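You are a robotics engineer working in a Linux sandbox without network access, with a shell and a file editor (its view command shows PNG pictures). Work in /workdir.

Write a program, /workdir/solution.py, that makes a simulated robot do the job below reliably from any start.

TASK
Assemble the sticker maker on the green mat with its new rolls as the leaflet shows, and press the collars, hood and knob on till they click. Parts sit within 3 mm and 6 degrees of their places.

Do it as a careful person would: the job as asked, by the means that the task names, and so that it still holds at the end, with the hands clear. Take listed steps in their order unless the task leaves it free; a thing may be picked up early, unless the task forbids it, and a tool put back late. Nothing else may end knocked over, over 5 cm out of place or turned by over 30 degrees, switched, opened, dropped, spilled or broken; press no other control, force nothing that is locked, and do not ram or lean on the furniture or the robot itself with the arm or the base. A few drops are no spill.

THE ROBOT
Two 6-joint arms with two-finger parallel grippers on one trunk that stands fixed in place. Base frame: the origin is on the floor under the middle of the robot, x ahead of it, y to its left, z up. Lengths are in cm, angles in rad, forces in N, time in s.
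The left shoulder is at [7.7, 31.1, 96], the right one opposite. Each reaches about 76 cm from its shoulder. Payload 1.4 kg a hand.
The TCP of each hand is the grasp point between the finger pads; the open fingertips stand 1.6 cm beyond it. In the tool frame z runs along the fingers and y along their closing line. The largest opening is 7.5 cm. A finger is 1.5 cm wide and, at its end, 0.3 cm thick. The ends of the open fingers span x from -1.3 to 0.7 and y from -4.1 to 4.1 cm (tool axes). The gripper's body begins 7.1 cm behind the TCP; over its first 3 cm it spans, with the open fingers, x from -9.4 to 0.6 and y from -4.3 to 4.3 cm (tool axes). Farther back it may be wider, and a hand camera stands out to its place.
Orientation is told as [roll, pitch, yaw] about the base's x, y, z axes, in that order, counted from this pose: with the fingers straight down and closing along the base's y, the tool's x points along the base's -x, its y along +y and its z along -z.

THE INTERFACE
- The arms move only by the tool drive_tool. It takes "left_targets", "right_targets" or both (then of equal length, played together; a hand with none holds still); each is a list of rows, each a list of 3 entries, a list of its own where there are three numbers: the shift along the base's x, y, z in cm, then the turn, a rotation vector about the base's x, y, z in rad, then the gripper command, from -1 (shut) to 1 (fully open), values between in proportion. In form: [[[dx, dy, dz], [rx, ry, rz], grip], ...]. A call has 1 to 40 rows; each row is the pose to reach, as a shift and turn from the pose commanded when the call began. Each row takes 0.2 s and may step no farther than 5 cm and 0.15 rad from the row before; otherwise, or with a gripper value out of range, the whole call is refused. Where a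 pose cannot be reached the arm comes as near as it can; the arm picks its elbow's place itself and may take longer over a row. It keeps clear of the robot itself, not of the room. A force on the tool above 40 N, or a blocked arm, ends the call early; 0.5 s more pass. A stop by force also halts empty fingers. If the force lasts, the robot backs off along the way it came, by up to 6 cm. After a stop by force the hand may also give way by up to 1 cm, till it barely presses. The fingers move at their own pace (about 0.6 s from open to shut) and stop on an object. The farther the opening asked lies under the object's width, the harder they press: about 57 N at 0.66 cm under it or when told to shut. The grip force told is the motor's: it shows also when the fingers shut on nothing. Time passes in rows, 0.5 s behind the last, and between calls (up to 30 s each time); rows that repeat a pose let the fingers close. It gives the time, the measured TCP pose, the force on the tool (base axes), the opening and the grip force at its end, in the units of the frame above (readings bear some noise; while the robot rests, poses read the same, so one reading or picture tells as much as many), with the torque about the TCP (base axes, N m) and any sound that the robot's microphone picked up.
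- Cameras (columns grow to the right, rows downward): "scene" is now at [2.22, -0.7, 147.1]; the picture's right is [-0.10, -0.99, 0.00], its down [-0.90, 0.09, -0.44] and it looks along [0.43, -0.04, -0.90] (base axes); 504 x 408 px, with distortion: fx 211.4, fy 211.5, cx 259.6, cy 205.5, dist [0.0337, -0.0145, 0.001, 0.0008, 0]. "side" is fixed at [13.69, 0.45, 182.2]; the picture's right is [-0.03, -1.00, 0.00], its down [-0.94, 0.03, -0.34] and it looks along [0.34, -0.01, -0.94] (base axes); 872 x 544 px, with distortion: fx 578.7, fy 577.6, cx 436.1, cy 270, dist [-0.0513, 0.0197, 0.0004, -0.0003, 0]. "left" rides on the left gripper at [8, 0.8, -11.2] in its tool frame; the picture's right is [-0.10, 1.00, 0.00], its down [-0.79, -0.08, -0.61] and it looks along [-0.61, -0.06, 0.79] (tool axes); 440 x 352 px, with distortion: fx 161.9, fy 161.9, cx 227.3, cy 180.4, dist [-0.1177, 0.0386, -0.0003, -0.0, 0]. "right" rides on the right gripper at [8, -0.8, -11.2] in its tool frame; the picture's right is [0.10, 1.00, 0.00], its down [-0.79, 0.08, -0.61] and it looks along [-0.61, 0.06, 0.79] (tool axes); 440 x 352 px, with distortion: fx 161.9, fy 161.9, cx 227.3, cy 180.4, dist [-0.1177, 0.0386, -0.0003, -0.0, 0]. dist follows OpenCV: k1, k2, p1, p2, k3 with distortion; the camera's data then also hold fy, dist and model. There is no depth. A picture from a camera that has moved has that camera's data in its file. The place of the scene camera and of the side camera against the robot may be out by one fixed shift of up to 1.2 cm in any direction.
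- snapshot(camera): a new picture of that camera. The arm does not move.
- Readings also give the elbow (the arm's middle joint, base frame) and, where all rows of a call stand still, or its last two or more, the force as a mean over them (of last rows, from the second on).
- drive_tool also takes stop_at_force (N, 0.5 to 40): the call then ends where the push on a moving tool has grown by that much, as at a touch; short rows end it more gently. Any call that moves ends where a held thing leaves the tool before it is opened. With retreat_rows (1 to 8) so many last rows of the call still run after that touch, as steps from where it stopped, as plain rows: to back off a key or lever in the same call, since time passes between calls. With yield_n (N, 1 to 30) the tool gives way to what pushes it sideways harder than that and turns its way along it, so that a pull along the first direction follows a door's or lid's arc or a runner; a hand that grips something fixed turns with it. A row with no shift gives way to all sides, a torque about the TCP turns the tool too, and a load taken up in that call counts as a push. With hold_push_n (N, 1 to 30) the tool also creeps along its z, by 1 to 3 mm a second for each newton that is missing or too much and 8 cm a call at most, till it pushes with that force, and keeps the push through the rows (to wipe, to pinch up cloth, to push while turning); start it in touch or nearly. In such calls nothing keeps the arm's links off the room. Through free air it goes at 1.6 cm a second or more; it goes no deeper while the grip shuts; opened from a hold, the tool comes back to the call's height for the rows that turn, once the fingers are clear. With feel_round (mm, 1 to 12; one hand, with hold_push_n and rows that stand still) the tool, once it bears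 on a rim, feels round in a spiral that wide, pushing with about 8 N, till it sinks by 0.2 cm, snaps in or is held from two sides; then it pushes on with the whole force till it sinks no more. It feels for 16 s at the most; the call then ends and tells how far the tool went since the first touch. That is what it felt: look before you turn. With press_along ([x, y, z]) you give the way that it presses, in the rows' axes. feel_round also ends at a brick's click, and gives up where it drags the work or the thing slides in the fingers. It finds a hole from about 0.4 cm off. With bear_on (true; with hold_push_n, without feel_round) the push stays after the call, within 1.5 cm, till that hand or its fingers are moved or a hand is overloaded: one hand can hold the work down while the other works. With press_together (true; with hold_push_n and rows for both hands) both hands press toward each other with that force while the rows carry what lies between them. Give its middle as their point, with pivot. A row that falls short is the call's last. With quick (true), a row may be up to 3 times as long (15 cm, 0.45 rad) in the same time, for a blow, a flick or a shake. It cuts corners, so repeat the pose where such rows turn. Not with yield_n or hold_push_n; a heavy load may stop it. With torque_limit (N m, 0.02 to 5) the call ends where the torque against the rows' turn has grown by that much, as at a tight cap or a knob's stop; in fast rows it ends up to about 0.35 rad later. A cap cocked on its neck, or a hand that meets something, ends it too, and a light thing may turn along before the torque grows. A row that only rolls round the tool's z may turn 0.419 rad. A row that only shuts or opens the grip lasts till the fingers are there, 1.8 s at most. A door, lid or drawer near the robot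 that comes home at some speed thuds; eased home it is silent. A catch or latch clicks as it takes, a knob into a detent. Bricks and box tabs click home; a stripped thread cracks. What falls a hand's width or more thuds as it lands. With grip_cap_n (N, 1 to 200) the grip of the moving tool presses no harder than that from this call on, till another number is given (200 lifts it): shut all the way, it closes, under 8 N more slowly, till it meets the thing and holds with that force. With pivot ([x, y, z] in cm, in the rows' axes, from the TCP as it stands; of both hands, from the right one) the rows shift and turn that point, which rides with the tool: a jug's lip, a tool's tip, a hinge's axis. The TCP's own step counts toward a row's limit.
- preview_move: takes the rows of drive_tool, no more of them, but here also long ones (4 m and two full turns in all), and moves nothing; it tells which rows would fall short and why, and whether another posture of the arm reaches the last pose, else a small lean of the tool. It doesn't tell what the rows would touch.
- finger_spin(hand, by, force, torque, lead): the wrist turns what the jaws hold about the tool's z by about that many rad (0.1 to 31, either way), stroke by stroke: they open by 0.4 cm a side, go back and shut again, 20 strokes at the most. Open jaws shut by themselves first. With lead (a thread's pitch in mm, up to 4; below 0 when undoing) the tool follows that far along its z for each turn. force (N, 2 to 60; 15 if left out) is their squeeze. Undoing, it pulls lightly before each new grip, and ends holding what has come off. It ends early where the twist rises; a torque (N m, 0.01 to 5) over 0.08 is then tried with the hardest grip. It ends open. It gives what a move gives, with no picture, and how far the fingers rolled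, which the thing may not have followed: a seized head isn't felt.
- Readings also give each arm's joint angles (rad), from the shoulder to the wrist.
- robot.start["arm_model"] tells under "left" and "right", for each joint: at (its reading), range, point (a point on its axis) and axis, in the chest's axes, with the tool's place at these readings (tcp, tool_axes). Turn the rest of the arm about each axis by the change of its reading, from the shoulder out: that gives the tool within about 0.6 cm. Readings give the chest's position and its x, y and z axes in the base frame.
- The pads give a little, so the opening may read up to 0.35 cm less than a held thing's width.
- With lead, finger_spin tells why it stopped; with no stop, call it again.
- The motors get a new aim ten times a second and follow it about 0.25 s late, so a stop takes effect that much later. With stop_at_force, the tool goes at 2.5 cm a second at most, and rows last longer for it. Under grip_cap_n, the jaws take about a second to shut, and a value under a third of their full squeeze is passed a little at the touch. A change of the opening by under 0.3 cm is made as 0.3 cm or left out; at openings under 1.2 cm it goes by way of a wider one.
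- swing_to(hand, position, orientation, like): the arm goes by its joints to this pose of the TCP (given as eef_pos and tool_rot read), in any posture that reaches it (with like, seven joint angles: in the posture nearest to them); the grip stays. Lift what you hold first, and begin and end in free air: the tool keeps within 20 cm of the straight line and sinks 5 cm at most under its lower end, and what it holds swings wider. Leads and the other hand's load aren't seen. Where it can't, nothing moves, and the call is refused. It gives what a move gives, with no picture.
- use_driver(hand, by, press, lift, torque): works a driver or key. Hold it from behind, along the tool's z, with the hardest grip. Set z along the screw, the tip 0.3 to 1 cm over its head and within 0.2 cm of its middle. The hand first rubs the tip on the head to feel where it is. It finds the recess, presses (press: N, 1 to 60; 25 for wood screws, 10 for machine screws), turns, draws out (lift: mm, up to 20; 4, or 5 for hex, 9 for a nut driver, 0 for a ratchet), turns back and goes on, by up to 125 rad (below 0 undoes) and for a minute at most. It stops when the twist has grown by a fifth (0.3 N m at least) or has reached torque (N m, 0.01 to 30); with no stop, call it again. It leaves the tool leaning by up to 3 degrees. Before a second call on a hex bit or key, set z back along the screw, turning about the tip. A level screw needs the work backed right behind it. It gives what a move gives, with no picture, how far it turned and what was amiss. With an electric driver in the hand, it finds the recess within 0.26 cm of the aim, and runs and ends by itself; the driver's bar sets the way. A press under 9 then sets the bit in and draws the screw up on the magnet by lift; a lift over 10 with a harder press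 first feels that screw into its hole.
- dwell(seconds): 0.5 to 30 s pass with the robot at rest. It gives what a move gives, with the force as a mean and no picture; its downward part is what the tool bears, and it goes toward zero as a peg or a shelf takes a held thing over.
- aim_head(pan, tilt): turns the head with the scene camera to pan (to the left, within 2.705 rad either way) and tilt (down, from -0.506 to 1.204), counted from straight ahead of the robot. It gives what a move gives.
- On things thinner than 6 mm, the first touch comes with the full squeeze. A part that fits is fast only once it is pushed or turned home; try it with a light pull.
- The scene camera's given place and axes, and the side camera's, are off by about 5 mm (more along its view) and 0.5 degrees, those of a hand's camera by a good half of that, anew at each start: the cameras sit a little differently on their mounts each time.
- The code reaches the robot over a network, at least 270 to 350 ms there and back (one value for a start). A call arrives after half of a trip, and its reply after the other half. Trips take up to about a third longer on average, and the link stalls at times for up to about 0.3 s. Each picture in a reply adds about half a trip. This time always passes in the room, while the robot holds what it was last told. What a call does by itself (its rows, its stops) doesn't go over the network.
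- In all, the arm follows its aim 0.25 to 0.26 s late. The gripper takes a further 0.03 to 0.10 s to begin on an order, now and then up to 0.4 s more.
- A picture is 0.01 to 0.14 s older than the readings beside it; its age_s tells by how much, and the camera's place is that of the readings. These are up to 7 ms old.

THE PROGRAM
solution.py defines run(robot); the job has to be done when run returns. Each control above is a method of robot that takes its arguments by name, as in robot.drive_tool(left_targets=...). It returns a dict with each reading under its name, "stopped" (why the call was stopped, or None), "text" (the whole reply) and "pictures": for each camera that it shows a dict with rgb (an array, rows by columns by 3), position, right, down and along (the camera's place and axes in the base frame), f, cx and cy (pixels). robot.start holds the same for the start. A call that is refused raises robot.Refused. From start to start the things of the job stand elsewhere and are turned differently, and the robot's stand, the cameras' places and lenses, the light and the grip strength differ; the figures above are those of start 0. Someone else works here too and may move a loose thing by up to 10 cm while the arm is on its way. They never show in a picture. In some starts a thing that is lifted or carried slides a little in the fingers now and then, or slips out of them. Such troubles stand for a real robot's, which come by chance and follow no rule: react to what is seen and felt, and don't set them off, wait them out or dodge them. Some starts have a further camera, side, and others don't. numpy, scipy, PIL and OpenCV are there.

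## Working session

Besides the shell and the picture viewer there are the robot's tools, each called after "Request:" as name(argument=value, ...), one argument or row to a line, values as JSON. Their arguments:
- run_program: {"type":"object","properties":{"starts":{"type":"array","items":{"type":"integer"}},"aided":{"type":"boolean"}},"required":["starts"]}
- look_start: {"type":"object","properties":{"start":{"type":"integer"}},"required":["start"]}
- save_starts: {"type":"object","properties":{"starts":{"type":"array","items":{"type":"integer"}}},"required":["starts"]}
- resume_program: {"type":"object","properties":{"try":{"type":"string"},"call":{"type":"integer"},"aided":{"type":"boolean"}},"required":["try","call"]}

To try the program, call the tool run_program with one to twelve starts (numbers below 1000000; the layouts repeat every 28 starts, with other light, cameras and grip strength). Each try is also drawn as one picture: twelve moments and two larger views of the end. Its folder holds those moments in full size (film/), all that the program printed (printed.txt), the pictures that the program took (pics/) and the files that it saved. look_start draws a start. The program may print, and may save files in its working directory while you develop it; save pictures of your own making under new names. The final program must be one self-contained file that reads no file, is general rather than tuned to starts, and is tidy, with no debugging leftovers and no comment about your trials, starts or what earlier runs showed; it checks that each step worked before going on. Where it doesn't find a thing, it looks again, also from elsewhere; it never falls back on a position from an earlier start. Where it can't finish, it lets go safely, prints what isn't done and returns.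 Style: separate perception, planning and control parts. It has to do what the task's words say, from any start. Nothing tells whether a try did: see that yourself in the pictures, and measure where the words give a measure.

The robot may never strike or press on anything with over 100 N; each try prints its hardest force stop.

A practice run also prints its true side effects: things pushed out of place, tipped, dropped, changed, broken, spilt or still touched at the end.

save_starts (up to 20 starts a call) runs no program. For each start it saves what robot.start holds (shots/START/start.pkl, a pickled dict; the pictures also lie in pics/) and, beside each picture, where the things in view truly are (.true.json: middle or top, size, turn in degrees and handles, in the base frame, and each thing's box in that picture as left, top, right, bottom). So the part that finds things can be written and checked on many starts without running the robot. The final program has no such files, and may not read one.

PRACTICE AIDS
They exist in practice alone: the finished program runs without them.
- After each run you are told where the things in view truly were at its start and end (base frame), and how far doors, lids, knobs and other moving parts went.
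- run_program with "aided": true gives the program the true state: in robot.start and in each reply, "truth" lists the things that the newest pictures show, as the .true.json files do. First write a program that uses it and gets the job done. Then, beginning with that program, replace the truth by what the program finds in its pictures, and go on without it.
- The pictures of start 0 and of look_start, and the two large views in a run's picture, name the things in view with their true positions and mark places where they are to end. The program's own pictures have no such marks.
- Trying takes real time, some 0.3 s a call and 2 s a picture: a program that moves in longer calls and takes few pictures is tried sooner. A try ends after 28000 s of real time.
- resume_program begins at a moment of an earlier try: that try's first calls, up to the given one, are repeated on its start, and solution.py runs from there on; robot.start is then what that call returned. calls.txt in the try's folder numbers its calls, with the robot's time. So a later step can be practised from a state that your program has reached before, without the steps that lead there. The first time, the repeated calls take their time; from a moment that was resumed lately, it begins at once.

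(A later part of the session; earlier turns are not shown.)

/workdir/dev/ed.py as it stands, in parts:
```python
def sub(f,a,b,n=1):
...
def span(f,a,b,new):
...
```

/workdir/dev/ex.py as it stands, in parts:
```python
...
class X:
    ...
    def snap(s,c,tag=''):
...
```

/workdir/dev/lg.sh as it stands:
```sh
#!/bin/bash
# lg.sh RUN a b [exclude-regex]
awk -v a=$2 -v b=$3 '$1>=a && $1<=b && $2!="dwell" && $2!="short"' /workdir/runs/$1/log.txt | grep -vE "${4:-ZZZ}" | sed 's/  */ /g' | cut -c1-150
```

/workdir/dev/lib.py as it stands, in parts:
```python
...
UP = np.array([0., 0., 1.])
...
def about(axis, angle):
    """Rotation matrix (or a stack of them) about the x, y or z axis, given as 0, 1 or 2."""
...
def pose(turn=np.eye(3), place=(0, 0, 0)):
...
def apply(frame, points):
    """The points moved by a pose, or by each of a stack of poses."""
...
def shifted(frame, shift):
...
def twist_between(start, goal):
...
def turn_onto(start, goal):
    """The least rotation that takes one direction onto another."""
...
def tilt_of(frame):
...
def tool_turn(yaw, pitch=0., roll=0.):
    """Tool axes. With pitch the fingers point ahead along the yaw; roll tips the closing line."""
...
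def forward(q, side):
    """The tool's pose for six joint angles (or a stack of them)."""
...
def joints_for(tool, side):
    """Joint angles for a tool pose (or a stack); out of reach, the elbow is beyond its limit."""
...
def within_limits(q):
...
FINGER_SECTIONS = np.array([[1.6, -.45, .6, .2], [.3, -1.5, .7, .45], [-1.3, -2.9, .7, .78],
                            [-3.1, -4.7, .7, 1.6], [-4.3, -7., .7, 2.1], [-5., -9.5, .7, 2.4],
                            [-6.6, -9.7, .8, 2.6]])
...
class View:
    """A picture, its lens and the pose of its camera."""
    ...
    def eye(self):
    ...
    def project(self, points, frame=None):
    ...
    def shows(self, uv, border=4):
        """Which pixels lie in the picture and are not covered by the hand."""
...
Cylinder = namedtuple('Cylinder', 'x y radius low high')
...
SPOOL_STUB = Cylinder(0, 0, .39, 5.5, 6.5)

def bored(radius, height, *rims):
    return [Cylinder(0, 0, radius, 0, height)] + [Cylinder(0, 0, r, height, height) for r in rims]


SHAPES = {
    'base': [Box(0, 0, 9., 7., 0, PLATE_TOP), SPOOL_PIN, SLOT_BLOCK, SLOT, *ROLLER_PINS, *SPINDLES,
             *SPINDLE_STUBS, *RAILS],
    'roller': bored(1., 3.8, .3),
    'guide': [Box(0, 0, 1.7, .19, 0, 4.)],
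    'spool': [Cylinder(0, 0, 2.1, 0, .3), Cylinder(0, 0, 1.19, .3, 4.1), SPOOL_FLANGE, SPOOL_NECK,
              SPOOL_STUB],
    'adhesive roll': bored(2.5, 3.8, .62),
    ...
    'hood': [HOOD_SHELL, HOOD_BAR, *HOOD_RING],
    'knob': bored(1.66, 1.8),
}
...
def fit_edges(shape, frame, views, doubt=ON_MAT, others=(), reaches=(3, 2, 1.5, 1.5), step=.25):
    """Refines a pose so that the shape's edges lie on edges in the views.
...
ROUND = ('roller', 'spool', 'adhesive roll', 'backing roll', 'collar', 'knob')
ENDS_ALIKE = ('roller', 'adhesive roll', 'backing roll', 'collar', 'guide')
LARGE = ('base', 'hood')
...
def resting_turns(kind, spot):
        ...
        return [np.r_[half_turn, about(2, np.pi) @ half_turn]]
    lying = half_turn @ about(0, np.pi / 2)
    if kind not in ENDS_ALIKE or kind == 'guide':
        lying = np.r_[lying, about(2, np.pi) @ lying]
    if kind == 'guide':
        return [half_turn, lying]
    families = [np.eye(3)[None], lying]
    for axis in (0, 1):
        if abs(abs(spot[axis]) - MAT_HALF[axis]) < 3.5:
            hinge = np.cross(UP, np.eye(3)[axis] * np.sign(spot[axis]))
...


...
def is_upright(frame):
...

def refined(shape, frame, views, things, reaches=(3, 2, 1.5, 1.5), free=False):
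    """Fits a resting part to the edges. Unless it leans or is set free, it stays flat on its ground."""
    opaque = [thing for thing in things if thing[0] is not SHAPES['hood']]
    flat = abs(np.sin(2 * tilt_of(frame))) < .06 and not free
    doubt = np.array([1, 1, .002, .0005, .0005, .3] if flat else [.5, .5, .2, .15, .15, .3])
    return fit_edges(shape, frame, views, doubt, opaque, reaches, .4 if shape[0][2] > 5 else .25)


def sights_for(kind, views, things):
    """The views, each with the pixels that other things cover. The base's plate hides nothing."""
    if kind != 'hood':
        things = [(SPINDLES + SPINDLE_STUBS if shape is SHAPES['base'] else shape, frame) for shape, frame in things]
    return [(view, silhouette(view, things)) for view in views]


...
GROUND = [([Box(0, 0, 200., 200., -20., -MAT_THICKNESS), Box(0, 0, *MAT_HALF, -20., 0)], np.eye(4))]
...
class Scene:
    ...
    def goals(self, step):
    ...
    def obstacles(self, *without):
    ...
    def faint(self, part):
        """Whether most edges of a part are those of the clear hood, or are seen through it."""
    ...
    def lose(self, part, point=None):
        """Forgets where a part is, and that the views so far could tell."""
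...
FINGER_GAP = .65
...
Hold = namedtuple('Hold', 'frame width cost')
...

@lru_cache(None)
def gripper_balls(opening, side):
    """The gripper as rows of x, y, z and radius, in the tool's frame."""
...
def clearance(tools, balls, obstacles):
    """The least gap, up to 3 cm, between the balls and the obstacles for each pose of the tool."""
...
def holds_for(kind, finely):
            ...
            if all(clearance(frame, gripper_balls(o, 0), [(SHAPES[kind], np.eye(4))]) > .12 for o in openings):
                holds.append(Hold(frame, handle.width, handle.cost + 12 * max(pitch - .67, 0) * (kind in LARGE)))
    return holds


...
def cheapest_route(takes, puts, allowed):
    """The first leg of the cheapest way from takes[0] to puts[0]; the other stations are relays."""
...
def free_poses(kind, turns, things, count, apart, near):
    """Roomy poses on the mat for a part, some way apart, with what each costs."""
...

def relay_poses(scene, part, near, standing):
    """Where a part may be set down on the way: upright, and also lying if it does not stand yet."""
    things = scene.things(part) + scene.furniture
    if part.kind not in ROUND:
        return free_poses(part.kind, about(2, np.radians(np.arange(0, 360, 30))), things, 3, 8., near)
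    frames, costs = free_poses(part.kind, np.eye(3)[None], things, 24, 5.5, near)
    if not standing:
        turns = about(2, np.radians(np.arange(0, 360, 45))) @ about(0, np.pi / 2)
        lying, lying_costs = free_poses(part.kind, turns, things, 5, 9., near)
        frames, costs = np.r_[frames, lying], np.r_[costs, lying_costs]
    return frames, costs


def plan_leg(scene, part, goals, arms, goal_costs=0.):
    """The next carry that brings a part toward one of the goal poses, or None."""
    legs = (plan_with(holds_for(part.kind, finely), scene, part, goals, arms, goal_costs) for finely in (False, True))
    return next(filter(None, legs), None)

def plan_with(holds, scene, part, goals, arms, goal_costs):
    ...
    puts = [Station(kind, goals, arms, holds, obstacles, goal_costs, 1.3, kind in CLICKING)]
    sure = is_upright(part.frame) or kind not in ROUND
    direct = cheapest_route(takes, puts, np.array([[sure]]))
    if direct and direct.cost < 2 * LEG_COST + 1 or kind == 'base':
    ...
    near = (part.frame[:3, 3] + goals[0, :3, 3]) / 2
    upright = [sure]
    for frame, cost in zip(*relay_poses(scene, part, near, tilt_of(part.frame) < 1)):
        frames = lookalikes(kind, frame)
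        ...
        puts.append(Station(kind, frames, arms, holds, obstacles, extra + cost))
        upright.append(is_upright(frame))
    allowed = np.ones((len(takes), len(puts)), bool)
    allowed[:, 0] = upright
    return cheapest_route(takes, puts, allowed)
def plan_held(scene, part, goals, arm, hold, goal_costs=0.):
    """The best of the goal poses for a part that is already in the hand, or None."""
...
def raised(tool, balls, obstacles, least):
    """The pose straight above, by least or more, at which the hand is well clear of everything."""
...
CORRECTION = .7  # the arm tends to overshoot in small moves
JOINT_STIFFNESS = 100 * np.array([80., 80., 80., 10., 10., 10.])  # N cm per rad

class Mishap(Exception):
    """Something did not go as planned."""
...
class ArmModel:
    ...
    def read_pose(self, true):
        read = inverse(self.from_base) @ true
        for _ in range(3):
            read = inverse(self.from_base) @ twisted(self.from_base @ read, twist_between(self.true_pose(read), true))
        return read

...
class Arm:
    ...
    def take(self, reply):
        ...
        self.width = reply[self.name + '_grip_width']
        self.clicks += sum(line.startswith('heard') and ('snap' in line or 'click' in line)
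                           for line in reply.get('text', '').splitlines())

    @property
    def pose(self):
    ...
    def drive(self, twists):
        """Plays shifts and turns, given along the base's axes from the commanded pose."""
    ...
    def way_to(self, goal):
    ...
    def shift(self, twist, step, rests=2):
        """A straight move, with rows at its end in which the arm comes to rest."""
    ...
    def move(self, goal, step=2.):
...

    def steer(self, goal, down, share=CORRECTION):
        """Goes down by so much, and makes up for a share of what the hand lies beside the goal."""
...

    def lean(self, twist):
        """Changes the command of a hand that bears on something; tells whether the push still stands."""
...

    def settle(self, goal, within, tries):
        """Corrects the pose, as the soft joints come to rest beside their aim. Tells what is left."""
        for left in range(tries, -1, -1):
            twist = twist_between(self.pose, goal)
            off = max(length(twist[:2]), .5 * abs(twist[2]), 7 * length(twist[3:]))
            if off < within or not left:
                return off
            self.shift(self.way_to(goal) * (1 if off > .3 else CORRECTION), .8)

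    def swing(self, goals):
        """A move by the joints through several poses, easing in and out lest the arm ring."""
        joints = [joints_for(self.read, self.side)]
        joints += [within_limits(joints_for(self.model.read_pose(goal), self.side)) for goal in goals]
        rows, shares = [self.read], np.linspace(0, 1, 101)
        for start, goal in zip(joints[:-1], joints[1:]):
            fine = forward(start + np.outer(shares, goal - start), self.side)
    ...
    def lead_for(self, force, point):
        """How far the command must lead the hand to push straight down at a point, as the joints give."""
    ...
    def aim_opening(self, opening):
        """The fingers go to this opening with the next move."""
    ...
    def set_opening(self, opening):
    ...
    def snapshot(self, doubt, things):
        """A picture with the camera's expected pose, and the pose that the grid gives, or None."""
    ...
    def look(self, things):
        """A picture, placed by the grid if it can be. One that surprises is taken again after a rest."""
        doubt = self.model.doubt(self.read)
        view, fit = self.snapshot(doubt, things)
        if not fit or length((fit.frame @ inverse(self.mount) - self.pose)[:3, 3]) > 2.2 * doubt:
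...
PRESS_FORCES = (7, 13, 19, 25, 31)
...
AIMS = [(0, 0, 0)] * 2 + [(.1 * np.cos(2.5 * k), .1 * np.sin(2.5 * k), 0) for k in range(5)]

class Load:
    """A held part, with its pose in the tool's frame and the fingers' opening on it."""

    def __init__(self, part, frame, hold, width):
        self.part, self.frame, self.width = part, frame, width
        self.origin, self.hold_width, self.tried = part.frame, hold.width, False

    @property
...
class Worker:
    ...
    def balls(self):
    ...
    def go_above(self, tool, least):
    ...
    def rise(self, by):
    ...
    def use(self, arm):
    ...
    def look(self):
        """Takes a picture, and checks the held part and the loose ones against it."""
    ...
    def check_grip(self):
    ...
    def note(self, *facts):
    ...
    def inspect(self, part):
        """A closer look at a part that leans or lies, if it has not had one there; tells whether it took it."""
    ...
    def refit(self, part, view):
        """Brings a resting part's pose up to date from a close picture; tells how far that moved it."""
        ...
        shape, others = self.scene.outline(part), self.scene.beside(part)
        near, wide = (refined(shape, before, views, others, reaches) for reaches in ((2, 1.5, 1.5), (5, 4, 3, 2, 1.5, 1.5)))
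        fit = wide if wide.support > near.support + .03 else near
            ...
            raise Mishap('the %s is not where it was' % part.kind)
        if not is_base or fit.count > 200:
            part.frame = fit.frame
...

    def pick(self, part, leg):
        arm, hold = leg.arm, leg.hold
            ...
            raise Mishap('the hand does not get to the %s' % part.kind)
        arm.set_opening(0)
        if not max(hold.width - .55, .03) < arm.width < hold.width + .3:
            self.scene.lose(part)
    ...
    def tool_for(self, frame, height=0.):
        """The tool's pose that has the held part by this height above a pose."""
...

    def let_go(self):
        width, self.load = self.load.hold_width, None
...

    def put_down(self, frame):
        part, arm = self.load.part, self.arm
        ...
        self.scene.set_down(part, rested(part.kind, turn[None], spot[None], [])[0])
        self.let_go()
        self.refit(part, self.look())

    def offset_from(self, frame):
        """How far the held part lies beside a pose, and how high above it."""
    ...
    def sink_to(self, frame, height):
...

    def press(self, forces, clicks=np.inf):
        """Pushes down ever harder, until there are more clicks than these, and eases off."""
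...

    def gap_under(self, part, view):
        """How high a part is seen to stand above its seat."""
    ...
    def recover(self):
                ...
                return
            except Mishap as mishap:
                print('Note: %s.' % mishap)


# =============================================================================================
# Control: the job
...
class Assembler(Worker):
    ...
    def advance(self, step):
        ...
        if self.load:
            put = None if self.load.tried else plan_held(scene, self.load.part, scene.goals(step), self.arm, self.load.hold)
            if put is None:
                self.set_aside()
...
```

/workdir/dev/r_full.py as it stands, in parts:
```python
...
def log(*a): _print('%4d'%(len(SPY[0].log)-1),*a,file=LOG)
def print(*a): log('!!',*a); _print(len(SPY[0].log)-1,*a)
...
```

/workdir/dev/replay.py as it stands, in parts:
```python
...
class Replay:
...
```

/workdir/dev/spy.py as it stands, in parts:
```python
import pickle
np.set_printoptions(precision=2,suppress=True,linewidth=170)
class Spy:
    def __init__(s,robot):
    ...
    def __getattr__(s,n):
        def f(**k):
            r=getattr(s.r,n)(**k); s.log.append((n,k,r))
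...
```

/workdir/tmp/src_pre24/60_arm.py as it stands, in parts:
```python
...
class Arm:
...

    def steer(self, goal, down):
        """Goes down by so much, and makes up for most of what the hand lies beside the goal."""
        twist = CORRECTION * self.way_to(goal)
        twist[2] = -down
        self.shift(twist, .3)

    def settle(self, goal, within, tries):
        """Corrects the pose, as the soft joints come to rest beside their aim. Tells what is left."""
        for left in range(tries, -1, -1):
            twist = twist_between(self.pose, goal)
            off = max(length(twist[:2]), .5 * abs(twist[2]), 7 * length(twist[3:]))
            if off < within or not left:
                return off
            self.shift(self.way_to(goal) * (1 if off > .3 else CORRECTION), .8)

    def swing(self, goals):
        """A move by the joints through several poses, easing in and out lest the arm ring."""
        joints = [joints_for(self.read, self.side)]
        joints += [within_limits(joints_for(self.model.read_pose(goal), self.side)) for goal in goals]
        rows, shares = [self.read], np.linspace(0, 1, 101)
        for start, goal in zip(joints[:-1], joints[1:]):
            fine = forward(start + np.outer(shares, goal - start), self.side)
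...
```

```bash
cd /workdir/dev; cat t61.py | head -40; python t61.py 039 2>&1 | tail -30; python t61.py 03 2>&1 | tail -12; cat r_full.py | head -80
```

```text
import sys,glob,re
import numpy as np
# per fit: kind, touches, first offsets, offset once threaded
for d in sorted(glob.glob('/workdir/runs/%s_*'%sys.argv[1])):
    cur=None; out=[]
    for l in open(d+'/log.txt'):
        w=l.split()
        if w[1]=='LEG': cur=[w[2][:3]+('L' if ' left ' in l else 'R'),[],None]; out.append(cur)
        elif w[1]=='touch': cur[1].append([float(x) for x in re.findall(r'-?[\d.]+',l)[1:4]])
    print(d[-11:],' '.join('%s:%d(%.1f,%.1f)'%(k,len(t),*t[-1][:2]) for k,t,_ in out if t))
039_start17 rolL:2(0.2,-0.3) rolR:3(-0.1,-0.6) guiL:1(0.7,0.4) spoL:7(-0.5,0.2) adhR:1(0.1,-0.0) bacL:2(-0.4,0.5) colL:1(-0.1,0.0) colL:2(0.2,-0.2) hooR:2(-0.1,0.7) knoL:16(-0.2,-0.4)
039_start18 rolL:11(-0.2,-0.6) rolL:2(0.8,-0.4) guiR:5(0.1,2.0) spoR:2(0.0,-0.4) adhL:1(-0.5,-0.2) bacL:11(0.6,0.2) colL:4(-0.2,-0.5) colL:2(-0.3,-0.2) hooR:2(1.0,-0.2) knoR:4(-0.0,-0.3)
039_start25 rolR:2(0.5,-0.2) rolL:40(-0.8,-0.6) guiL:11(1.1,0.2)
039_start26 rolR:1(0.1,-0.4) rolL:1(-0.2,-0.2) guiR:1(-0.7,-0.4) spoR:1(-0.3,-0.3) adhL:13(-0.5,-0.2) bacL:1(0.6,-0.8) colL:2(0.2,-0.2) colL:4(0.5,-0.6) hooR:2(-0.2,0.9) knoR:1(0.1,0.1)
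/039_start4 rolR:1(0.5,-0.3) rolL:2(0.6,0.1) guiR:1(-0.5,0.3)
/039_start9 rolL:4(-0.0,-0.2) rolL:31(0.6,0.5) guiL:2(-0.2,0.4) spoL:4(0.1,0.5) spoL:2(0.3,0.1) adhL:1(-0.1,-0.8) bacL:1(-0.5,0.2) colL:6(-0.5,-0.6) colL:9(-0.2,-0.5)
import time as _time, traceback, io, builtins
KIND={'sticker maker base':'base','adhesive roll':'adhesive roll','pinch roller':'roller','backing paper roll':'backing roll','take-up spool':'spool','exit guide':'guide','retaining collar':'collar','clear hood':'hood','winding knob':'knob'}
LOG=open('log.txt','w',buffering=1); _print=builtins.print; SPY=[None]; MAT=[None]
def log(*a): _print('%4d'%(len(SPY[0].log)-1),*a,file=LOG)
def print(*a): log('!!',*a); _print(len(SPY[0].log)-1,*a)
def mm(t): return '[%s | %s]'%(' '.join('%.1f'%x for x in t[:3]*10),' '.join('%.1f'%x for x in np.degrees(t[3:])))
def desc(T): return 'y%.0f p%.0f'%(np.degrees(np.arctan2(-T[0,1],T[1,1])),np.degrees(np.arcsin(-T[2,0])))
def terr(kind,frame):
    T=SPY[0].log[-1][2].get('truth') or []
    for n,k,r in SPY[0].log:
        if MAT[0] is not None: break
        for t in r.get('truth') or []:
            if 'board' in t['name']: MAT[0]=flat_pose(*t['centre'],np.radians(t['yaw']+90))
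    if MAT[0] is None: return ''
    c=apply(frame,middle_of(kind)); o=[(apply(inverse(MAT[0]),t['centre'])-c,t['tilt']) for t in T if KIND.get(t['name'])==kind]
    if not o: return 'T?'
    d,tl=min(o,key=lambda x:length(x[0])); return 'T(%s t%.0f/%.0f)'%(' '.join('%.1f'%x for x in d*10),tl,np.degrees(tilt_of(frame)))
class Stop(BaseException): pass
class Dev(Assembler):
    def note(s,tag,*f):
        if tag=='inhand': log('   inhand',f[0] if f[0].any() else '','w%.2f'%s.arm.width,terr(f[1].part.kind,s.tool_in(f[2])@f[1].frame),'' if f[2].on_grid else 'OFFGRID')
        elif tag in('refit','seated'): log('  ',tag,f[0].kind,mm(f[1]),'%.2f n%d'%(f[2].support,f[2].count),terr(f[0].kind,f[2].frame) if f[0].kind!='base' else '','' if f[3].on_grid else 'OFFGRID',*[[float(x) for x in y] for y in f[4:]])
        elif tag=='leg': l=f[1]; log('LEG',f[0].kind,l.arm.name,'c%.1f w%.1f'%(l.cost,l.hold.width),'take',desc(l.take@l.hold.frame),l.take[:2,3],'t%.0f'%np.degrees(tilt_of(l.take)),'put',desc(l.put@l.hold.frame),l.put[:2,3],'t%.0f'%np.degrees(tilt_of(l.put)),'' if l.last else 'relay')
        elif tag=='press': r=SPY[0].log[-1][2]; log('   press',f[0],r[s.arm.name+'_wrist_force'])
        else: log('  ',tag,*[mm(x) if np.shape(x)==(6,) else x for x in f])
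    def look(s):
        if len(SPY[0].log)>900: raise Stop()
        return Assembler.look(s)
VIEWS=[]; ME=[]; _look=Arm.look
def spy_look(arm,glass):
    v=_look(arm,glass); s=ME[0]
    VIEWS.append(dict(v.__dict__,rgb=None,labels=None,tinted=None,taken=None,blocked=np.packbits(v.blocked),call=len(SPY[0].log)-1,arm=arm.name,mount=arm.mount,mat_colour=arm.mat_colour,width_=arm.width,load=s.load and (s.load.part.kind,s.load.frame),things=[(p.kind,s.scene.frame_of(p)) for p in s.scene.parts])); return v
Arm.look=spy_look
def run(robot):
    SPY[0]=robot=Spy(robot); t0=_time.process_time(); a=Dev(robot); ME.append(a)
    try:
        for stage in (a.assemble, lambda: a.persist(a.withdraw)):
            try: stage()
            except Impasse as e: print('Cannot go on:',e)
        print('LEFT',[st.kind for st in STEPS if not a.scene.fitted(st)])
    except (Exception,Stop): print(traceback.format_exc()[-900:])
    finally:
        log('cpu %.0f'%(_time.process_time()-t0))
        for i,(n,k,r) in enumerate(robot.log):
            if n=='dwell': log('dwell',i)
            if n=='drive_tool' and 'reach' in r['text']: log('short',i,[l[:100] for l in r['text'].split('\n') if 'reach' in l])
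        robot.save(); pickle.dump((inverse(a.arms[0].model.from_base),VIEWS),open('views.pkl','wb'))
```

```bash
cd /workdir/dev; sed -n '/^def register_on_grid/,/^def /p' ../src/20_camera.py; grep -n "FINGER_SECTIONS =" -A3 ../src/*.py; ./lg.sh 039_start18 640 690 | cut -c1-150; cat replay.py | head -50
```

```text
def register_on_grid(view, doubt):
    """The camera's pose from the grid, given a guess in view.frame that is off by about doubt.

    Returns the fit and by how much its grid cell beats the next best one, or None.
    """
    uv, normals, strength = grid_ridges(view)
    if len(uv) < 80:
        return None
    rays = view.rays(uv)
    planes = unit(np.cross(rays, view.rays(uv + normals[:, ::-1] * [1, -1])))
    weight = np.minimum(strength, .1) * 10
    guess = turn = view.frame[:3, :3]
    for scale in (.2, .12, .08, .06, .05, .05):
        normal = planes @ turn.T
        direction = np.eye(3)[(abs(normal[:, 1]) < abs(normal[:, 0])).astype(int)]
        miss, jac = (normal * direction).sum(1), np.cross(normal, direction)
        trust = weight / (1 + (miss / scale) ** 2) ** 2
        turn = rotation(np.linalg.solve(jac.T @ (jac * trust[:, None]) + .01 * np.eye(3), -jac.T @ (trust * miss))) @ turn
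    lever = np.array([0, 0, 12.])
    anchor = apply(view.frame, lever)
    starts = [turn, guess] + [about(axis, angle) @ turn for axis in (0, 1) for angle in (-.04, .04)]
    best, clutter = None, .2 * view.tinted[uv[:, 1].astype(int), uv[:, 0].astype(int)].mean()
    for start in starts:
        fit = lock_on_grid(pose(start, anchor - start @ lever), view.focal[0], rays, planes, weight,
                           min(.5 + 2 * doubt, 3.))
        if best is None or fit.share > best.share:
            best = fit
        if best.share > .88 - clutter:
            break
    if best.share < .7 - clutter or best.count < 70:
        return None
    off = apply(best.frame, lever)[:2] - anchor[:2]
    shifts = GRID_STEP * (np.mgrid[-2:3, -2:3].reshape(2, -1).T - np.round(off / GRID_STEP))
    costs = cell_costs(view, best.frame, shifts) + .5 * (length(off + shifts) / doubt) ** 2
    first, second = np.argsort(costs)[:2]
    return best._replace(frame=shifted(best.frame, np.r_[shifts[first], 0])), costs[second] - costs[first]

../src/20_camera.py:20:FINGER_SECTIONS = np.array([[1.6, -.45, .6, .2], [.3, -1.5, .7, .45], [-1.3, -2.9, .7, .78],
../src/20_camera.py-21-                            [-3.1, -4.7, .7, 1.6], [-4.3, -7., .7, 2.1], [-5., -9.5, .7, 2.4],
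../src/20_camera.py-22-                            [-6.6, -9.7, .8, 2.6]])
../src/20_camera.py-23-
 640 refit hood [0.0 -0.1 0.0 | -0.0 -0.0 0.0] 0.56 n230 T(-0.1 0.6 -0.0 t0/0) 
 644 refit hood [-0.1 -0.3 0.0 | 0.0 0.0 0.1] 0.50 n231 T(-0.1 0.9 -0.0 t0/0) 
 645 grasp [0.0 0.4 -0.4 | 0.1 -0.2 -0.0]
 647 held [-1.8 -0.1 0.8 | 0.0 0.0 0.0] [0.0 0.0 0.0 | 0.0 0.0 0.0] 1.36
 649 inhand w1.36 T(0.5 0.4 0.4 t2/2) 
 653 inhand w1.36 T(-0.2 0.1 0.9 t5/5) 
 653 refit base [0.2 -0.7 0.0 | 0.0 0.0 -0.1] 0.52 n750 
 658 inhand w1.36 T(0.5 -0.0 0.3 t1/0) OFFGRID
 658 refit base [-0.5 0.1 0.0 | 0.0 0.0 0.2] 0.53 n711 OFFGRID
 664 inhand w1.36 T(2.6 -3.0 6.7 t1/1) 
 664 refit base [-0.2 -0.2 -0.0 | 0.0 -0.0 0.5] 0.25 n646 
 664 !! Note: the base is not where it was.
 667 inhand w1.36 T(0.0 -0.4 -0.1 t13/13) 
 669 inhand w1.36 T(0.2 -0.2 0.3 t20/20) 
 673 inhand w1.36 T(-0.3 1.2 0.5 t13/13) 
 675 inhand w1.36 T(0.1 -0.5 0.0 t14/14) 
 677 inhand w1.36 T(0.0 0.4 0.3 t19/19) 
 679 inhand w1.36 T(0.5 2.5 0.0 t13/13) 
 681 inhand w1.36 T(-0.5 0.7 0.5 t1/1) 
 684 inhand w1.36 T(-1.2 0.5 0.4 t1/0) 
 688 refit hood [-0.8 -0.0 -0.0 | 0.0 -0.0 0.1] 0.56 n191 T(0.2 -0.2 0.0 t0/0) 
 688 LEG hood right c7.4 w3.9 take y-90 p30 [ -0.02 -21.98] t0 put y-0 p30 [3.29 0.02] t0 
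 690 refit hood [-0.5 -0.8 -0.0 | -0.1 -0.0 -0.0] 0.55 n299 T(0.7 0.6 0.0 t0/0) 
import pickle,os,sys,types,io,contextlib
class Break(BaseException): pass
class Refused(Exception): pass
class Replay:
    def __init__(s,log,n): s.L=log; s.n=n; s.i=0; s.start=log[0][2]; s.Refused=Refused
    def __getattr__(s,name):
        def f(**k):
            if s.i>=s.n: raise Break()
            s.i+=1; assert s.L[s.i][0]==name,(s.i,name); return s.L[s.i][2]
        return f
def state(run,n):
    """the run's own code, replayed up to call n"""
    os.chdir('/workdir/tmp'); m=types.ModuleType('old'); sys.modules['old']=m
    exec(open('/workdir/runs/%s/solution.py'%run).read(),m.__dict__)
    L=pickle.load(open('/workdir/runs/%s/log.pkl'%run,'rb'))
    m.SPY[0]=r=m.Spy(Replay(L,n)); a=m.Dev(r); m.ME.append(a)
    with contextlib.redirect_stdout(io.StringIO()):
        try: a.assemble()
        except (Break,m.Impasse): pass
    return m,a
def transfer(a,lib):
    """a scene and arms of the present code with the same state"""
    sc=lib.Scene(); conv=lambda s:(lib.Box if len(s)==6 else lib.Cylinder)(*s)
    for p,o in zip(sc.parts,a.scene.parts):
        p.frame,p.former,p.valid_from=o.frame,o.former,o.valid_from
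        if o.seat is not None: p.seat=[s.seat for s in lib.STEPS if s.kind==o.kind and abs(s.seat-o.seat).max()<1e-6][0]
    sc.furniture=[([conv(s) for s in sh],f) for sh,f in a.scene.furniture]; sc.holder=a.scene.holder; sc.views=a.scene.views
    return sc,a.arms
```

```bash
cd /workdir/dev; python - <<'E'
import pickle,glob,collections
c=collections.Counter()
for d in sorted(glob.glob('/workdir/runs/039_*')):
    L=pickle.load(open(d+'/log.pkl','rb'))
    L=L if isinstance(L,list) else L[0]
    for n,k,r in L:
        for l in (r.get('text') or '').splitlines():
            if l.startswith('heard'): c[(n,l[:60])]+=1
for k,v in c.most_common(): print(v,k)
E
cat t63.py | head -30; df -h /workdir | tail -1
```

```text
16 ('drive_tool', 'heard: snap')
3 ('drive_tool', 'heard: pop')
from t17 import *
V,F,P=pickle.load(open('/workdir/tmp/s4v.pkl','rb')); things=[(SHAPES[k],f) for k,f in P if k!='spool' and f is not None]
for lo,hi in ((0,14),(14,30),(30,46),(77,93)):
    f,s=find_part('spool',SHAPES['spool'],V[lo:hi],things,F); print(lo,hi,s,None if f is None else (apply(f,middle_of('spool')).round(1),f[:3,2].round(2)), likely_spots('spool',sights_for('spool',V[lo:hi],things),things,4).round(1).tolist())
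c=np.array([21,-.9,1.2]); ims=[]
for v,_ in closest_sights([(v,v.blocked) for v in V[:46]],c,8):
    u=v.project(c).astype(int); print(V.index(v),length(v.eye-c).round(),u)
    pad=lambda im:cv2.resize(np.pad(im,((40,40),(40,40),(0,0)))[u[1]:u[1]+80,u[0]:u[0]+80],(160,160),interpolation=cv2.INTER_CUBIC)
    ims.append(np.vstack([pad(v.rgb),pad(np.repeat(((v.labels==LABELS['green'])*255+(v.labels==LABELS['mat'])*80).astype(np.uint8)[...,None],3,2))]))
cv2.imwrite('/workdir/tmp/a.png',np.hstack(ims)[...,::-1])
/dev/vda        252G  7.0G   75G   9% /
```

```bash
cd /workdir/dev; cat > t64.py <<'E'
import sys,pickle,types,io,contextlib,os
from replay import *
import numpy as np
run=sys.argv[1]; n=int(sys.argv[2])
os.chdir('/workdir/tmp'); m=types.ModuleType('old'); sys.modules['old']=m
exec(open('/workdir/runs/%s/solution.py'%run).read(),m.__dict__)
L=pickle.load(open('/workdir/runs/%s/log.pkl'%run,'rb'))
m.SPY[0]=r=m.Spy(Replay(L,n)); a=m.Dev(r); m.ME.append(a)
OUT=[]; snap=m.Arm.snapshot
def s2(arm,doubt,things):
    v,f=snap(arm,doubt,things)
    OUT.append((len(r.log)-1,doubt,None if f is None else (f.count,f.share,m.length(f.spread[:3]),(f.frame@m.inverse(arm.mount)-arm.pose)[:3,3]),a.load and a.load.part.kind)); return v,f
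m.Arm.snapshot=s2
with contextlib.redirect_stdout(io.StringIO()):
    try: a.assemble()
    except (Break,m.Impasse): pass
cs=[o[2][0] for o in OUT if o[2]]; print('counts',np.percentile(cs,[0,2,5,10,25,50]),'none',sum(o[2] is None for o in OUT),'of',len(OUT))
for c,d,f,k in OUT:
    if f and (f[0]<260 or np.linalg.norm(f[3])>2.2*d and c>40): print(c,k,'doubt %.2f'%d,'n%d sh%.2f sp%.3f'%f[:3],f[3].round(2))
E
time python t64.py 039_start18 760 2>&1 | tail -40
```

```text
counts [ 133.   675.8  909.  1159.  1487.  2127. ] none 10 of 291
42 None doubt 0.24 n133 sh0.96 sp0.459 [-0.07 -0.23  0.01]
662 hood doubt 0.21 n442 sh0.72 sp0.068 [-0.12  0.41 -0.59]
671 hood doubt 0.20 n842 sh0.76 sp0.077 [-0.28 -0.62  0.1 ]
real	1m35.269s
user	2m5.090s
sys	0m1.327s
```

```bash
cd /workdir; cp -r src tmp/src_pre42; cd dev; cat > /tmp/e.py <<'E'
from ed import *
A,S,F,P,H='60_arm','70_skills','40_finding','50_planning','30_shapes'
import inspect,ed; print(inspect.getsource(ed))
E
PYTHONPATH=. python /tmp/e.py; cat build.py
```

```text
def sub(f,a,b,n=1):
    f='/workdir/src/'+f; t=open(f).read(); assert t.count(a)>=1,(f,a); assert n!=1 or t.count(a)==1,(f,a,t.count(a)); open(f,'w').write(t.replace(a,b))
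def span(f,a,b,new):
    f='/workdir/src/'+f; t=open(f).read(); i=t.index(a); j=t.index(b,i+1) if b else len(t); open(f,'w').write(t[:i]+new+t[j:])

import glob,sys,os
def text(upto=None):
    return ''.join(open(f).read() for f in sorted(glob.glob('/workdir/src/[0-9]*.py')))
if __name__=='__main__':
    t=text(); open('/workdir/dev/lib.py','w').write(t)
    if len(sys.argv)>1 and sys.argv[1]=='final': open('/workdir/solution.py','w').write(t.rstrip()+'\n')
    elif len(sys.argv)>1: open('/workdir/solution.py','w').write(t+'\n'+open('/workdir/dev/spy.py').read()+'\n'+open(sys.argv[1]).read())
    print(len(t.split('\n')),'lines')
```

```bash
cd /workdir/dev; cat > t65.py <<'E'
import pickle,numpy as np,cv2
from lib import *
run='/workdir/runs/039_start25/'
L=pickle.load(open(run+'log.pkl','rb')); mat,V=pickle.load(open(run+'views.pkl','rb'))
out=[]
c=[]
for v in V:
    g=[f for k,f in v['things'] if k=='guide'][0]
    if g is None: continue
    pic=L[v['call']][2]['pictures'][v['arm']]; w=View(pic); w.frame=v['frame']; p=apply(g,[0,0,2.]); uv=w.project(p)
    if w.shows(uv,20): c.append((length(p-w.eye),v['call'],tilt_of(g),uv,pic['rgb']))
up=sorted([x for x in c if x[2]<.5],key=lambda x:x[0]); ly=sorted([x for x in c if x[2]>.5],key=lambda x:x[0])
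for d,n,t,uv,rgb in up[:1]+up[6:7]+ly[:2]:
    u=uv.astype(int); print(n,d,t); out.append(cv2.resize(np.pad(np.asarray(rgb),((45,45),(45,45),(0,0)))[u[1]:u[1]+90,u[0]:u[0]+90],(270,270),interpolation=cv2.INTER_CUBIC))
cv2.imwrite('/workdir/tmp/a.png',np.hstack(out)[...,::-1])
print([t for t in L[0][2]['truth'] if 'guide' in t['name']])
E
python t65.py; grep -n "^def tool_turn" -A6 ../src/10_geometry.py
```

```text
48 10.527433440322186 9.74189861922809e-05
52 13.434775136515812 9.74189861922809e-05
357 20.49601902510451 1.5708530352736876
355 20.869176297196404 1.5708530352736876
[{'name': 'exit guide', 'centre': [44.5, -8.7, 76.9], 'size': [3.4, 0.4, 4.0], 'yaw': -91.0, 'tilt': 0, 'foot_top_z': [74.9, 78.9]}]
92:def tool_turn(yaw, pitch=0., roll=0.):
93-    """Tool axes. With pitch the fingers point ahead along the yaw; roll tips the closing line."""
94-    return about(2, yaw) @ about(1, -np.asarray(pitch)) @ about(0, roll) @ FINGERS_DOWN
95-
96-
97-# ---- The arm's links, in the robot's base frame ----
98-
```

View /workdir/tmp/a.png

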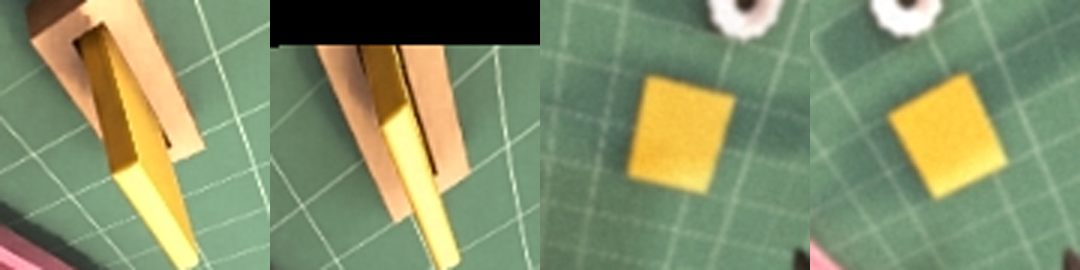

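```bash
cd /workdir/dev; cat > /tmp/e.py <<'E'
from ed import *
A,S,F,P,H='60_arm.py','70_skills.py','40_finding.py','50_planning.py','30_shapes.py'
# ---- arm
sub(A,"JOINT_STIFFNESS =","SHAKE = np.array([.016, 0, -.016, .026, .026, .026])  # rad, enough to overcome the joints' friction\nJOINT_STIFFNESS =")
sub(A,"""        self.clicks += sum(line.startswith('heard') and ('snap' in line or 'click' in line)
                           for line in reply.get('text', '').splitlines())
""","""        heard = ' '.join(line for line in reply.get('text', '').splitlines() if line.startswith('heard'))
        self.clicks += heard.count('snap') + heard.count('click') - heard.count('pop')
""")
span(A,"    def steer(self","    def lean(self",'''    def steer(self, goal, down):
        """Goes down by so much, and makes up for what the hand lies beside the goal."""
        twist = CORRECTION * self.way_to(goal)
        twist[2] = -down
        self.shift(twist, max(length(twist[:3]) / 3.5, .01) if down < .35 else .3)

    def peck(self, goal, down, shake):
        """Lifts the hand off what it bears on and sets it down anew, nearer to the goal and lower by so much.

        A shake in between has the joints come to rest from the same side each time.
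        """
        q = joints_for(self.read, self.side)
        aside = twist_between(forward(q, self.side), forward(within_limits(q + shake * SHAKE), self.side))
        twist = CORRECTION * self.way_to(goal)
        twist[2] = -down
        lifts = [1.] * 8 + [.75, .5, .3, .15, .05, 0, 0]
        asides = [0, 0, 1, 1, .6, .3, .1] + [0] * 8
        rows = np.outer(lifts, np.r_[1.8 * UP, 0, 0, 0]) + np.outer(asides, aside) + twist
        self.drive(np.r_[[[0, 0, 1., 0, 0, 0]], rows[1:]])

''')
span(A,"    def settle(self","    def swing(self",'''    def settle(self, goal, within, tries):
        """Corrects the pose, as the soft joints come to rest beside their aim. Tells what is left.

        It gives up where the hand comes no nearer, as something may be in its way.
        """
        offs = []
        while True:
            twist = twist_between(self.pose, goal)
            off = max(length(twist[:2]), .5 * abs(twist[2]), 7 * length(twist[3:]))
            if off < within or len(offs) == tries or len(offs) > 1 and off > max(.5, .7 * offs[-1]):
                return off
            offs.append(off)
            self.shift(self.way_to(goal) * (1 if off > .3 else CORRECTION), .8)

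''')
span(A,"        doubt = self.model.doubt(self.read)\n        view, fit = self.snapshot","        if fit:\n            spread",'''        def surprises(fit):
            return length((fit.frame @ inverse(self.mount) - self.pose)[:3, 3]) > 2.2 * doubt

        doubt = self.model.doubt(self.read)
        view, fit = self.snapshot(doubt, things)
        if not fit or surprises(fit):
            self.take(self.robot.dwell(seconds=1.))
            view, fit = self.snapshot(max(doubt, .4), things)
''')
sub(A,"        if fit:\n            spread","        if fit and (fit.share > .8 or not surprises(fit)):\n            spread")
sub(A,"        lifts = [1.] * 8 + [.75, .5, .3, .15, .05, 0, 0]\n        asides = [0, 0, 1, 1, .6, .3, .1] + [0] * 8\n","        lifts = [1.] * 7 + [.75, .5, .3, .15, .05, 0, 0]\n        asides = [0, 1, 1, .6, .3, .1] + [0] * 8\n")
sub(A,"self.drive(np.r_[[[0, 0, 1., 0, 0, 0]], rows[1:]])","self.drive([np.r_[UP, 0, 0, 0], *rows])")
# ---- shapes
sub(H,"""def bored(radius, height, *rims):
    return [Cylinder(0, 0, radius, 0, height)] + [Cylinder(0, 0, r, height, height) for r in rims]
""","""def bored(radius, height, bore):
    return [Cylinder(0, 0, radius, 0, height)] + [Cylinder(0, 0, bore, z, z) for z in (0, height)]
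""")
sub(H,"              SPOOL_STUB],","              SPOOL_STUB, Cylinder(0, 0, .41, 0, 0)],")
sub(H,"'knob': bored(1.66, 1.8),","'knob': bored(1.66, 1.8, .38)[:2],")
# ---- finding
span(F,"    lying = half_turn @ about(0, np.pi / 2)\n","    for axis in (0, 1):\n        if abs(abs(spot",'''    lying = half_turn @ about(0, np.pi / 2)
    if kind == 'guide':
        return [half_turn, lying]
    families = [np.eye(3)[None], lying] + [about(2, np.pi) @ lying] * (kind not in ENDS_ALIKE)
''')
span(F,"def refined(","def sights_for",'''def refined(shape, frame, views, things, reaches=(3, 2, 1.5, 1.5), free=False):
    """Fits a resting part to the edges. Its tilt changes only if it leans or is set free, and the views are sure."""
    opaque = [thing for thing in things if thing[0] is not SHAPES['hood']]
    tilts = (abs(np.sin(2 * tilt_of(frame))) > .06 or free) and all(view.on_grid for view in views)
    doubt = np.array([.5, .5, .2, .15, .15, .3] if tilts else [1, 1, .002, .0005, .0005, .3])
    fit = fit_edges(shape, frame, views, doubt, opaque, reaches, .4 if shape[0][2] > 5 else .25)
    if isinstance(shape[0], Cylinder):
        turn = turn_onto(frame[:3, 2], fit.frame[:3, 2]) @ frame[:3, :3]
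        return fit._replace(frame=pose(turn, fit.frame[:3, 3]))
    return fit


''')
# ---- planning
sub(P,"""@lru_cache(None)
def holds_for(""",'''def flat_holds():
    """Holds for the guide as it lies flat: a corner of each fingertip takes an edge, just above the ground."""
    plate, holds = SHAPES['guide'][0], []
    lying = pose(about(0, np.pi / 2), plate.half_y * UP)
    reach, low, high, _ = FINGER_SECTIONS[0]
    for yaw, pitch in product((-np.pi / 2, np.pi / 2), np.radians(np.arange(-30, 53, 4))):
        turn = tool_turn(yaw, pitch)
        corner = turn @ [np.interp(pitch, (-.1, .1), (low, high)), 0, reach]
        frame = inverse(lying) @ pose(turn, [0, -2.4, .13] - corner)
        holds.append(Hold(frame, 2 * plate.half_x, 2.))
    return holds


@lru_cache(None)
def holds_for(''')
sub(P,"""(kind in LARGE)))
    return holds
""","""(kind in LARGE)))
    return holds + flat_holds() * (kind == 'guide')
""")
span(P,"def relay_poses(","def plan_leg",'''def relay_poses(scene, part, near, standing):
    """Where a part may be set down on the way: upright, and also lying if it does not stand yet.

    The guide is too thin to stand by itself.
    """
    things, turns = scene.things(part) + scene.furniture, about(2, np.radians(np.arange(0, 360, 30)))
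    if part.kind not in ROUND:
        return free_poses(part.kind, turns @ about(0, np.pi / 2 * (part.kind == 'guide')), things, 3, 8., near)
    frames, costs = free_poses(part.kind, np.eye(3)[None], things, 24, 5.5, near)
    if not standing:
        turns = about(2, np.radians(np.arange(0, 360, 45))) @ about(0, np.pi / 2)
        lying, lying_costs = free_poses(part.kind, turns, things, 5, 9., near)
        frames, costs = np.r_[frames, lying], np.r_[costs, lying_costs]
    return frames, costs


''')
sub(P,"upright.append(is_upright(frame))","ready.append(is_upright(frame) or kind not in ROUND)")
sub(P,"    sure = is_upright(part.frame) or kind not in ROUND\n    direct = cheapest_route(takes, puts, np.array([[sure]]))","    ready = [is_upright(part.frame) or kind not in ROUND]\n    direct = cheapest_route(takes, puts, np.array([ready]))")
sub(P,"    upright = [sure]\n","")
sub(P,"allowed[:, 0] = upright","allowed[:, 0] = ready")
# ---- skills
span(S,"AIMS = ","\n\n\nclass Load","AIMS = [(far * np.cos(2.5 * k), far * np.sin(2.5 * k), 0) for k, far in enumerate([0] * 2 + [.12] * 5 + [.2] * 6)]")
sub(S,"        self.origin, self.hold_width, self.tried = part.frame, hold.width, False\n","""        self.origin, self.hold_width = part.frame, hold.width
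        self.tries = self.misses = 0  # at fitting it, and at pressing it onto its pin
        self.clicks = np.inf  # those heard before the last try
""")
span(S,"        near, wide = (refined(","        if not is_base or fit.count > 200",'''        least = (.27 if self.scene.faint(part) else .38) * (1 if view.on_grid else .7)
        fit = followed(shape, before, views, others, least + .07)
        self.note('refit', part, twist_between(before, fit.frame), fit, view)
        if fit.count < (100 if is_base else 6):
            raise Mishap('the %s is not to be seen from here' % part.kind)
        if fit.support < least:
            self.scene.lose(part)
            raise Mishap('the %s is not where it was' % part.kind)
''')
sub(F,"def sights_for(",'''def followed(shape, frame, views, things, enough):
    """Fits a part where it was, and also some way off in case it has been nudged."""
    near, wide = (refined(shape, frame, views, things, reaches) for reaches in ((2, 1.5, 1.5), (5, 4, 3, 2, 1.5, 1.5)))
    fit = wide if wide.support > near.support + .03 else near
    if fit.support > enough:
        return fit
    nudges = .5 * about(2, np.radians(np.arange(0, 360, 60)))[:, :, 0]
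    nudged = max((refined(shape, shifted(frame, nudge), views, things) for nudge in nudges), key=lambda fit: fit.support)
    return nudged if nudged.support > fit.support + .06 else fit


def sights_for(''')
span(S,"    def pick(self","        arm.set_opening(0)\n        if not max(",'''    def approach(self, part, grip, height, within, tries):
        """Settles by a height over a grip, which is given in the part's frame; tells what is left."""
        tool = part.frame @ grip
        if clearance(tool, self.balls(), self.scene.obstacles(part)) < -.15:
            raise Mishap('there is no room to take the %s as it lies' % part.kind)
        off = self.arm.settle(shifted(tool, height * UP), within, tries)
        if tries and off > .6:
            raise Mishap('the hand does not get to the %s' % part.kind)
        return off

    def pick(self, part, leg):
        arm, hold = leg.arm, leg.hold
        self.use(arm)
        spin = inverse(part.frame) @ leg.take
        grip = spin @ hold.frame
        arm.aim_opening(hold.width + 2 * FINGER_GAP)
        self.go_above(leg.take @ hold.frame, 3.5)
        if self.refit(part, self.look()) > 1:
            raise Mishap('the %s has shifted' % part.kind)
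        arm.move(shifted(part.frame @ grip, 2.5 * UP), 2.)
        self.refit(part, self.look())
        self.approach(part, grip, 1.2, .15, 2)
        self.approach(part, grip, 0, .12, 3)
        for _ in range(3):
            self.refit(part, self.look())
            seen, left = (self.approach(part, grip, 0, .15, tries) for tries in (0, 2))
            if max(seen, left) < .25:
                break
        self.note('grasp', twist_between(arm.pose, part.frame @ grip))
        if left > .3:
            raise Mishap('the hand does not get to the %s' % part.kind)
        if part.kind == 'guide' and not is_upright(part.frame):
            arm.steer(part.frame @ grip, .3)
''')
span(S,"    def let_go(self)","    def put_down",'''    def let_go(self, load):
        self.load = None
        self.arm.set_opening(load.hold_width + 2 * FINGER_GAP)
        self.rise(5.)

''')
sub(S,"        self.let_go()\n        self.refit(part, self.look())","        self.let_go(self.load)\n        self.refit(part, self.look())")
span(S,"    def press(self","    def gap_under",'''    def has_clicked(self):
        return self.arm.clicks > self.load.clicks

    def press(self, forces):
        """Pushes down ever harder, until the held part clicks, and eases off."""
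        arm, lead = self.arm, np.zeros(6)
        point = (arm.pose @ self.load.frame)[:3, 3]
        for goal in [arm.lead_for(force, point) for force in forces]:
            lead = goal * arm.lean(goal - lead)
            self.note('press', arm.clicks)
            if self.has_clicked():
                break
        arm.lean(-lead)

    def feel_on(self, step, seat):
        """Sets the held part on the tip of its pin, again and again till it sinks; tells whether it has.

        The joints have play, so only a picture at the touch tells where the part is.
        """
        base, load, pressed = self.scene.base, self.load, False
        for looks_left in range(8, -1, -1):
            self.refit(base, self.look())
            beside, height = self.offset_from(base.frame @ seat)
            self.note('touch', twist_between(base.frame @ seat, self.arm.pose @ load.frame))
            if height < step.entry - .25 or not looks_left:
                return height < step.entry - .25 and beside < .35
            aim = base.frame @ shifted(seat, AIMS[load.misses % len(AIMS)])
            pressed = self.offset_from(aim)[0] < .2 and height < step.entry + .35 and not pressed
            if pressed:
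                self.press([4])
                load.misses += 1
            else:
                self.note('peck', load.misses)
                self.arm.peck(self.tool_for(aim), np.clip(height - step.entry - .12, 0, .3), step.kind not in LARGE)
            if step.clicks and self.has_clicked():
                return True

    def thread(self, step, seat):
        """Gets the held part's bore over its pin; the seat is given in the base's frame."""
        base = self.scene.base
        for _ in range(4):
            if self.arm.settle(self.tool_for(base.frame @ seat, step.clear + 1.1), .15, 3) > .7:
                raise Mishap('the hand does not get to the place of the %s' % step.kind)
            self.refit(base, self.look())
            for height in (step.clear + .65, step.clear + .25, step.entry - .4):
                self.sink_to(base.frame @ seat, height)
            if self.feel_on(step, seat):
                return
            self.rise(1.5 + step.clear - step.entry)
        raise Mishap('the %s does not go onto its place' % step.kind)

    def lower_onto(self, step, seat):
        for height in np.linspace(self.offset_from(seat)[1], 0, int(step.entry / 1.3) + 2)[1:]:
            self.sink_to(seat, height)
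        self.note('lowered', twist_between(seat, self.arm.pose @ self.load.frame))

    def leave_on(self, step, load):
        load.part.frame, load.part.seat, load.part.held = None, step.seat, False
        self.let_go(load)

    def click_home(self, step, seat):
        """Presses a threaded part until its click is heard; tells whether it was."""
        for _ in range(3):
            if not self.has_clicked():
                self.lower_onto(step, seat)
            if not self.has_clicked():
                self.press(PRESS_FORCES)
            self.note('pressed', twist_between(seat, self.arm.pose @ self.load.frame))
            if self.has_clicked():
                return True
            self.look()
        return False

    def slide_home(self, step, seat):
        """Takes a threaded part down and lets go; tells whether it is seen to sit."""
        arm, load = self.arm, self.load
        for force in (3, 7, 11):
            self.lower_onto(step, seat)
            if self.offset_from(seat)[1] > .15:
                self.press([force])
            self.note('pressed', twist_between(seat, self.arm.pose @ self.load.frame))
            self.leave_on(step, load)
            gap = self.gap_under(load.part, self.look())
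            if gap < .25:
                return True
            arm.settle(shifted(seat, gap * UP) @ inverse(load.frame), .12, 4)
            arm.set_opening(0)
            self.load, load.part.seat, load.part.held = load, None, True
            self.check_grip()
        return False

    def fit(self, step, seat):
        """Puts the held part on its seat, which is given in the base's frame.

        A part that has clicked is left there, whatever else has gone amiss.
        """
        base, load = self.scene.base, self.load
        self.go_above(self.tool_for(base.frame @ seat), step.clear + 1.5)
        if self.refit(base, self.look()) > 1:
            raise Mishap('the base has shifted')
        load.tries, load.clicks = load.tries + 1, self.arm.clicks
        try:
            self.thread(step, seat)
            if not (self.click_home if step.clicks else self.slide_home)(step, base.frame @ seat):
                raise Mishap('the %s does not go home' % step.kind)
        finally:
            if step.clicks and self.arm.clicks > load.clicks:
                self.leave_on(step, load)

''')
span(S,"        for _ in range(3):\n            try:\n                self.check_grip()","            except Mishap as mishap:\n                print('Note: %s.' % mishap)\n\n\n# ====",'''        for attempt in range(4):
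            try:
                self.check_grip()
                if self.load and attempt > 1:
                    self.scene.lose(self.load.part, self.arm.pose[:3, 3])
                    self.load = None
                if not self.load and self.arm.grip < -.99:
                    self.arm.set_opening(max(self.arm.width, 1.) + 2 * FINGER_GAP)
                least = 5. if self.load and self.load.tries else 1.
                self.arm.move(raised(self.arm.pose, self.balls(), self.scene.obstacles(), least), 2.)
                return
''')
sub(S,"            put = None if self.load.tried else plan_held(scene, self.load.part, scene.goals(step), self.arm, self.load.hold)\n            if put is None:","            put = plan_held(scene, self.load.part, scene.goals(step), self.arm, self.load.hold)\n            if put is None or self.load.tries > (2 if step.kind == 'guide' else 1):")
E
PYTHONPATH=. python /tmp/e.py && python build.py r_full.py && python t63.py && python - <<'E'
from lib import *
import time
for h in flat_holds()[::5]:
    lying=pose(about(0,np.pi/2),.19*UP)
    print(h.frame[:3,3].round(2), clearance(lying@h.frame,gripper_balls(4.7,1),GROUND).round(2), clearance(h.frame,gripper_balls(4.7,1),[(SHAPES['guide'],np.eye(4))]).round(2))
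E
```

```text
2273 lines
0 14 0.6434703767173082 (array([21. , -0.9,  1.2]), array([ 1.  ,  0.06, -0.  ])) [[18.0, -1.2]]
14 30 0.6375818910508092 (array([21. , -1. ,  1.2]), array([ 1.  ,  0.06, -0.  ])) [[17.6, -1.2]]
30 46 0.6214638815585783 (array([21. , -0.9,  1.2]), array([ 1.  ,  0.06, -0.  ])) [[18.0, -1.2]]
77 93 0.6593736090401768 (array([21. , -1. ,  1.2]), array([ 1.  ,  0.05, -0.  ])) [[18.0, -1.2]]
26 30.0 [204 139]
18 33.0 [238 140]
11 34.0 [221 172]
41 34.0 [220 170]
25 34.0 [293 149]
34 36.0 [228 167]
4 36.0 [228 169]
17 36.0 [154 149]
[0.   1.55 2.81] 0.12 0.65
[-0.    1.59  2.23] 0.12 0.65
[0.   1.62 2.71] 0.14 0.65
[-0.    1.63  2.12] 0.16 0.65
[-0.    1.43  1.56] 0.16 0.65
[-0.    1.6   2.45] 0.12 0.65
[0.   1.59 1.97] 0.13 0.65
[-0.    1.64  2.56] 0.15 0.65
[-0.    1.48  3.13] 0.16 0.65
```

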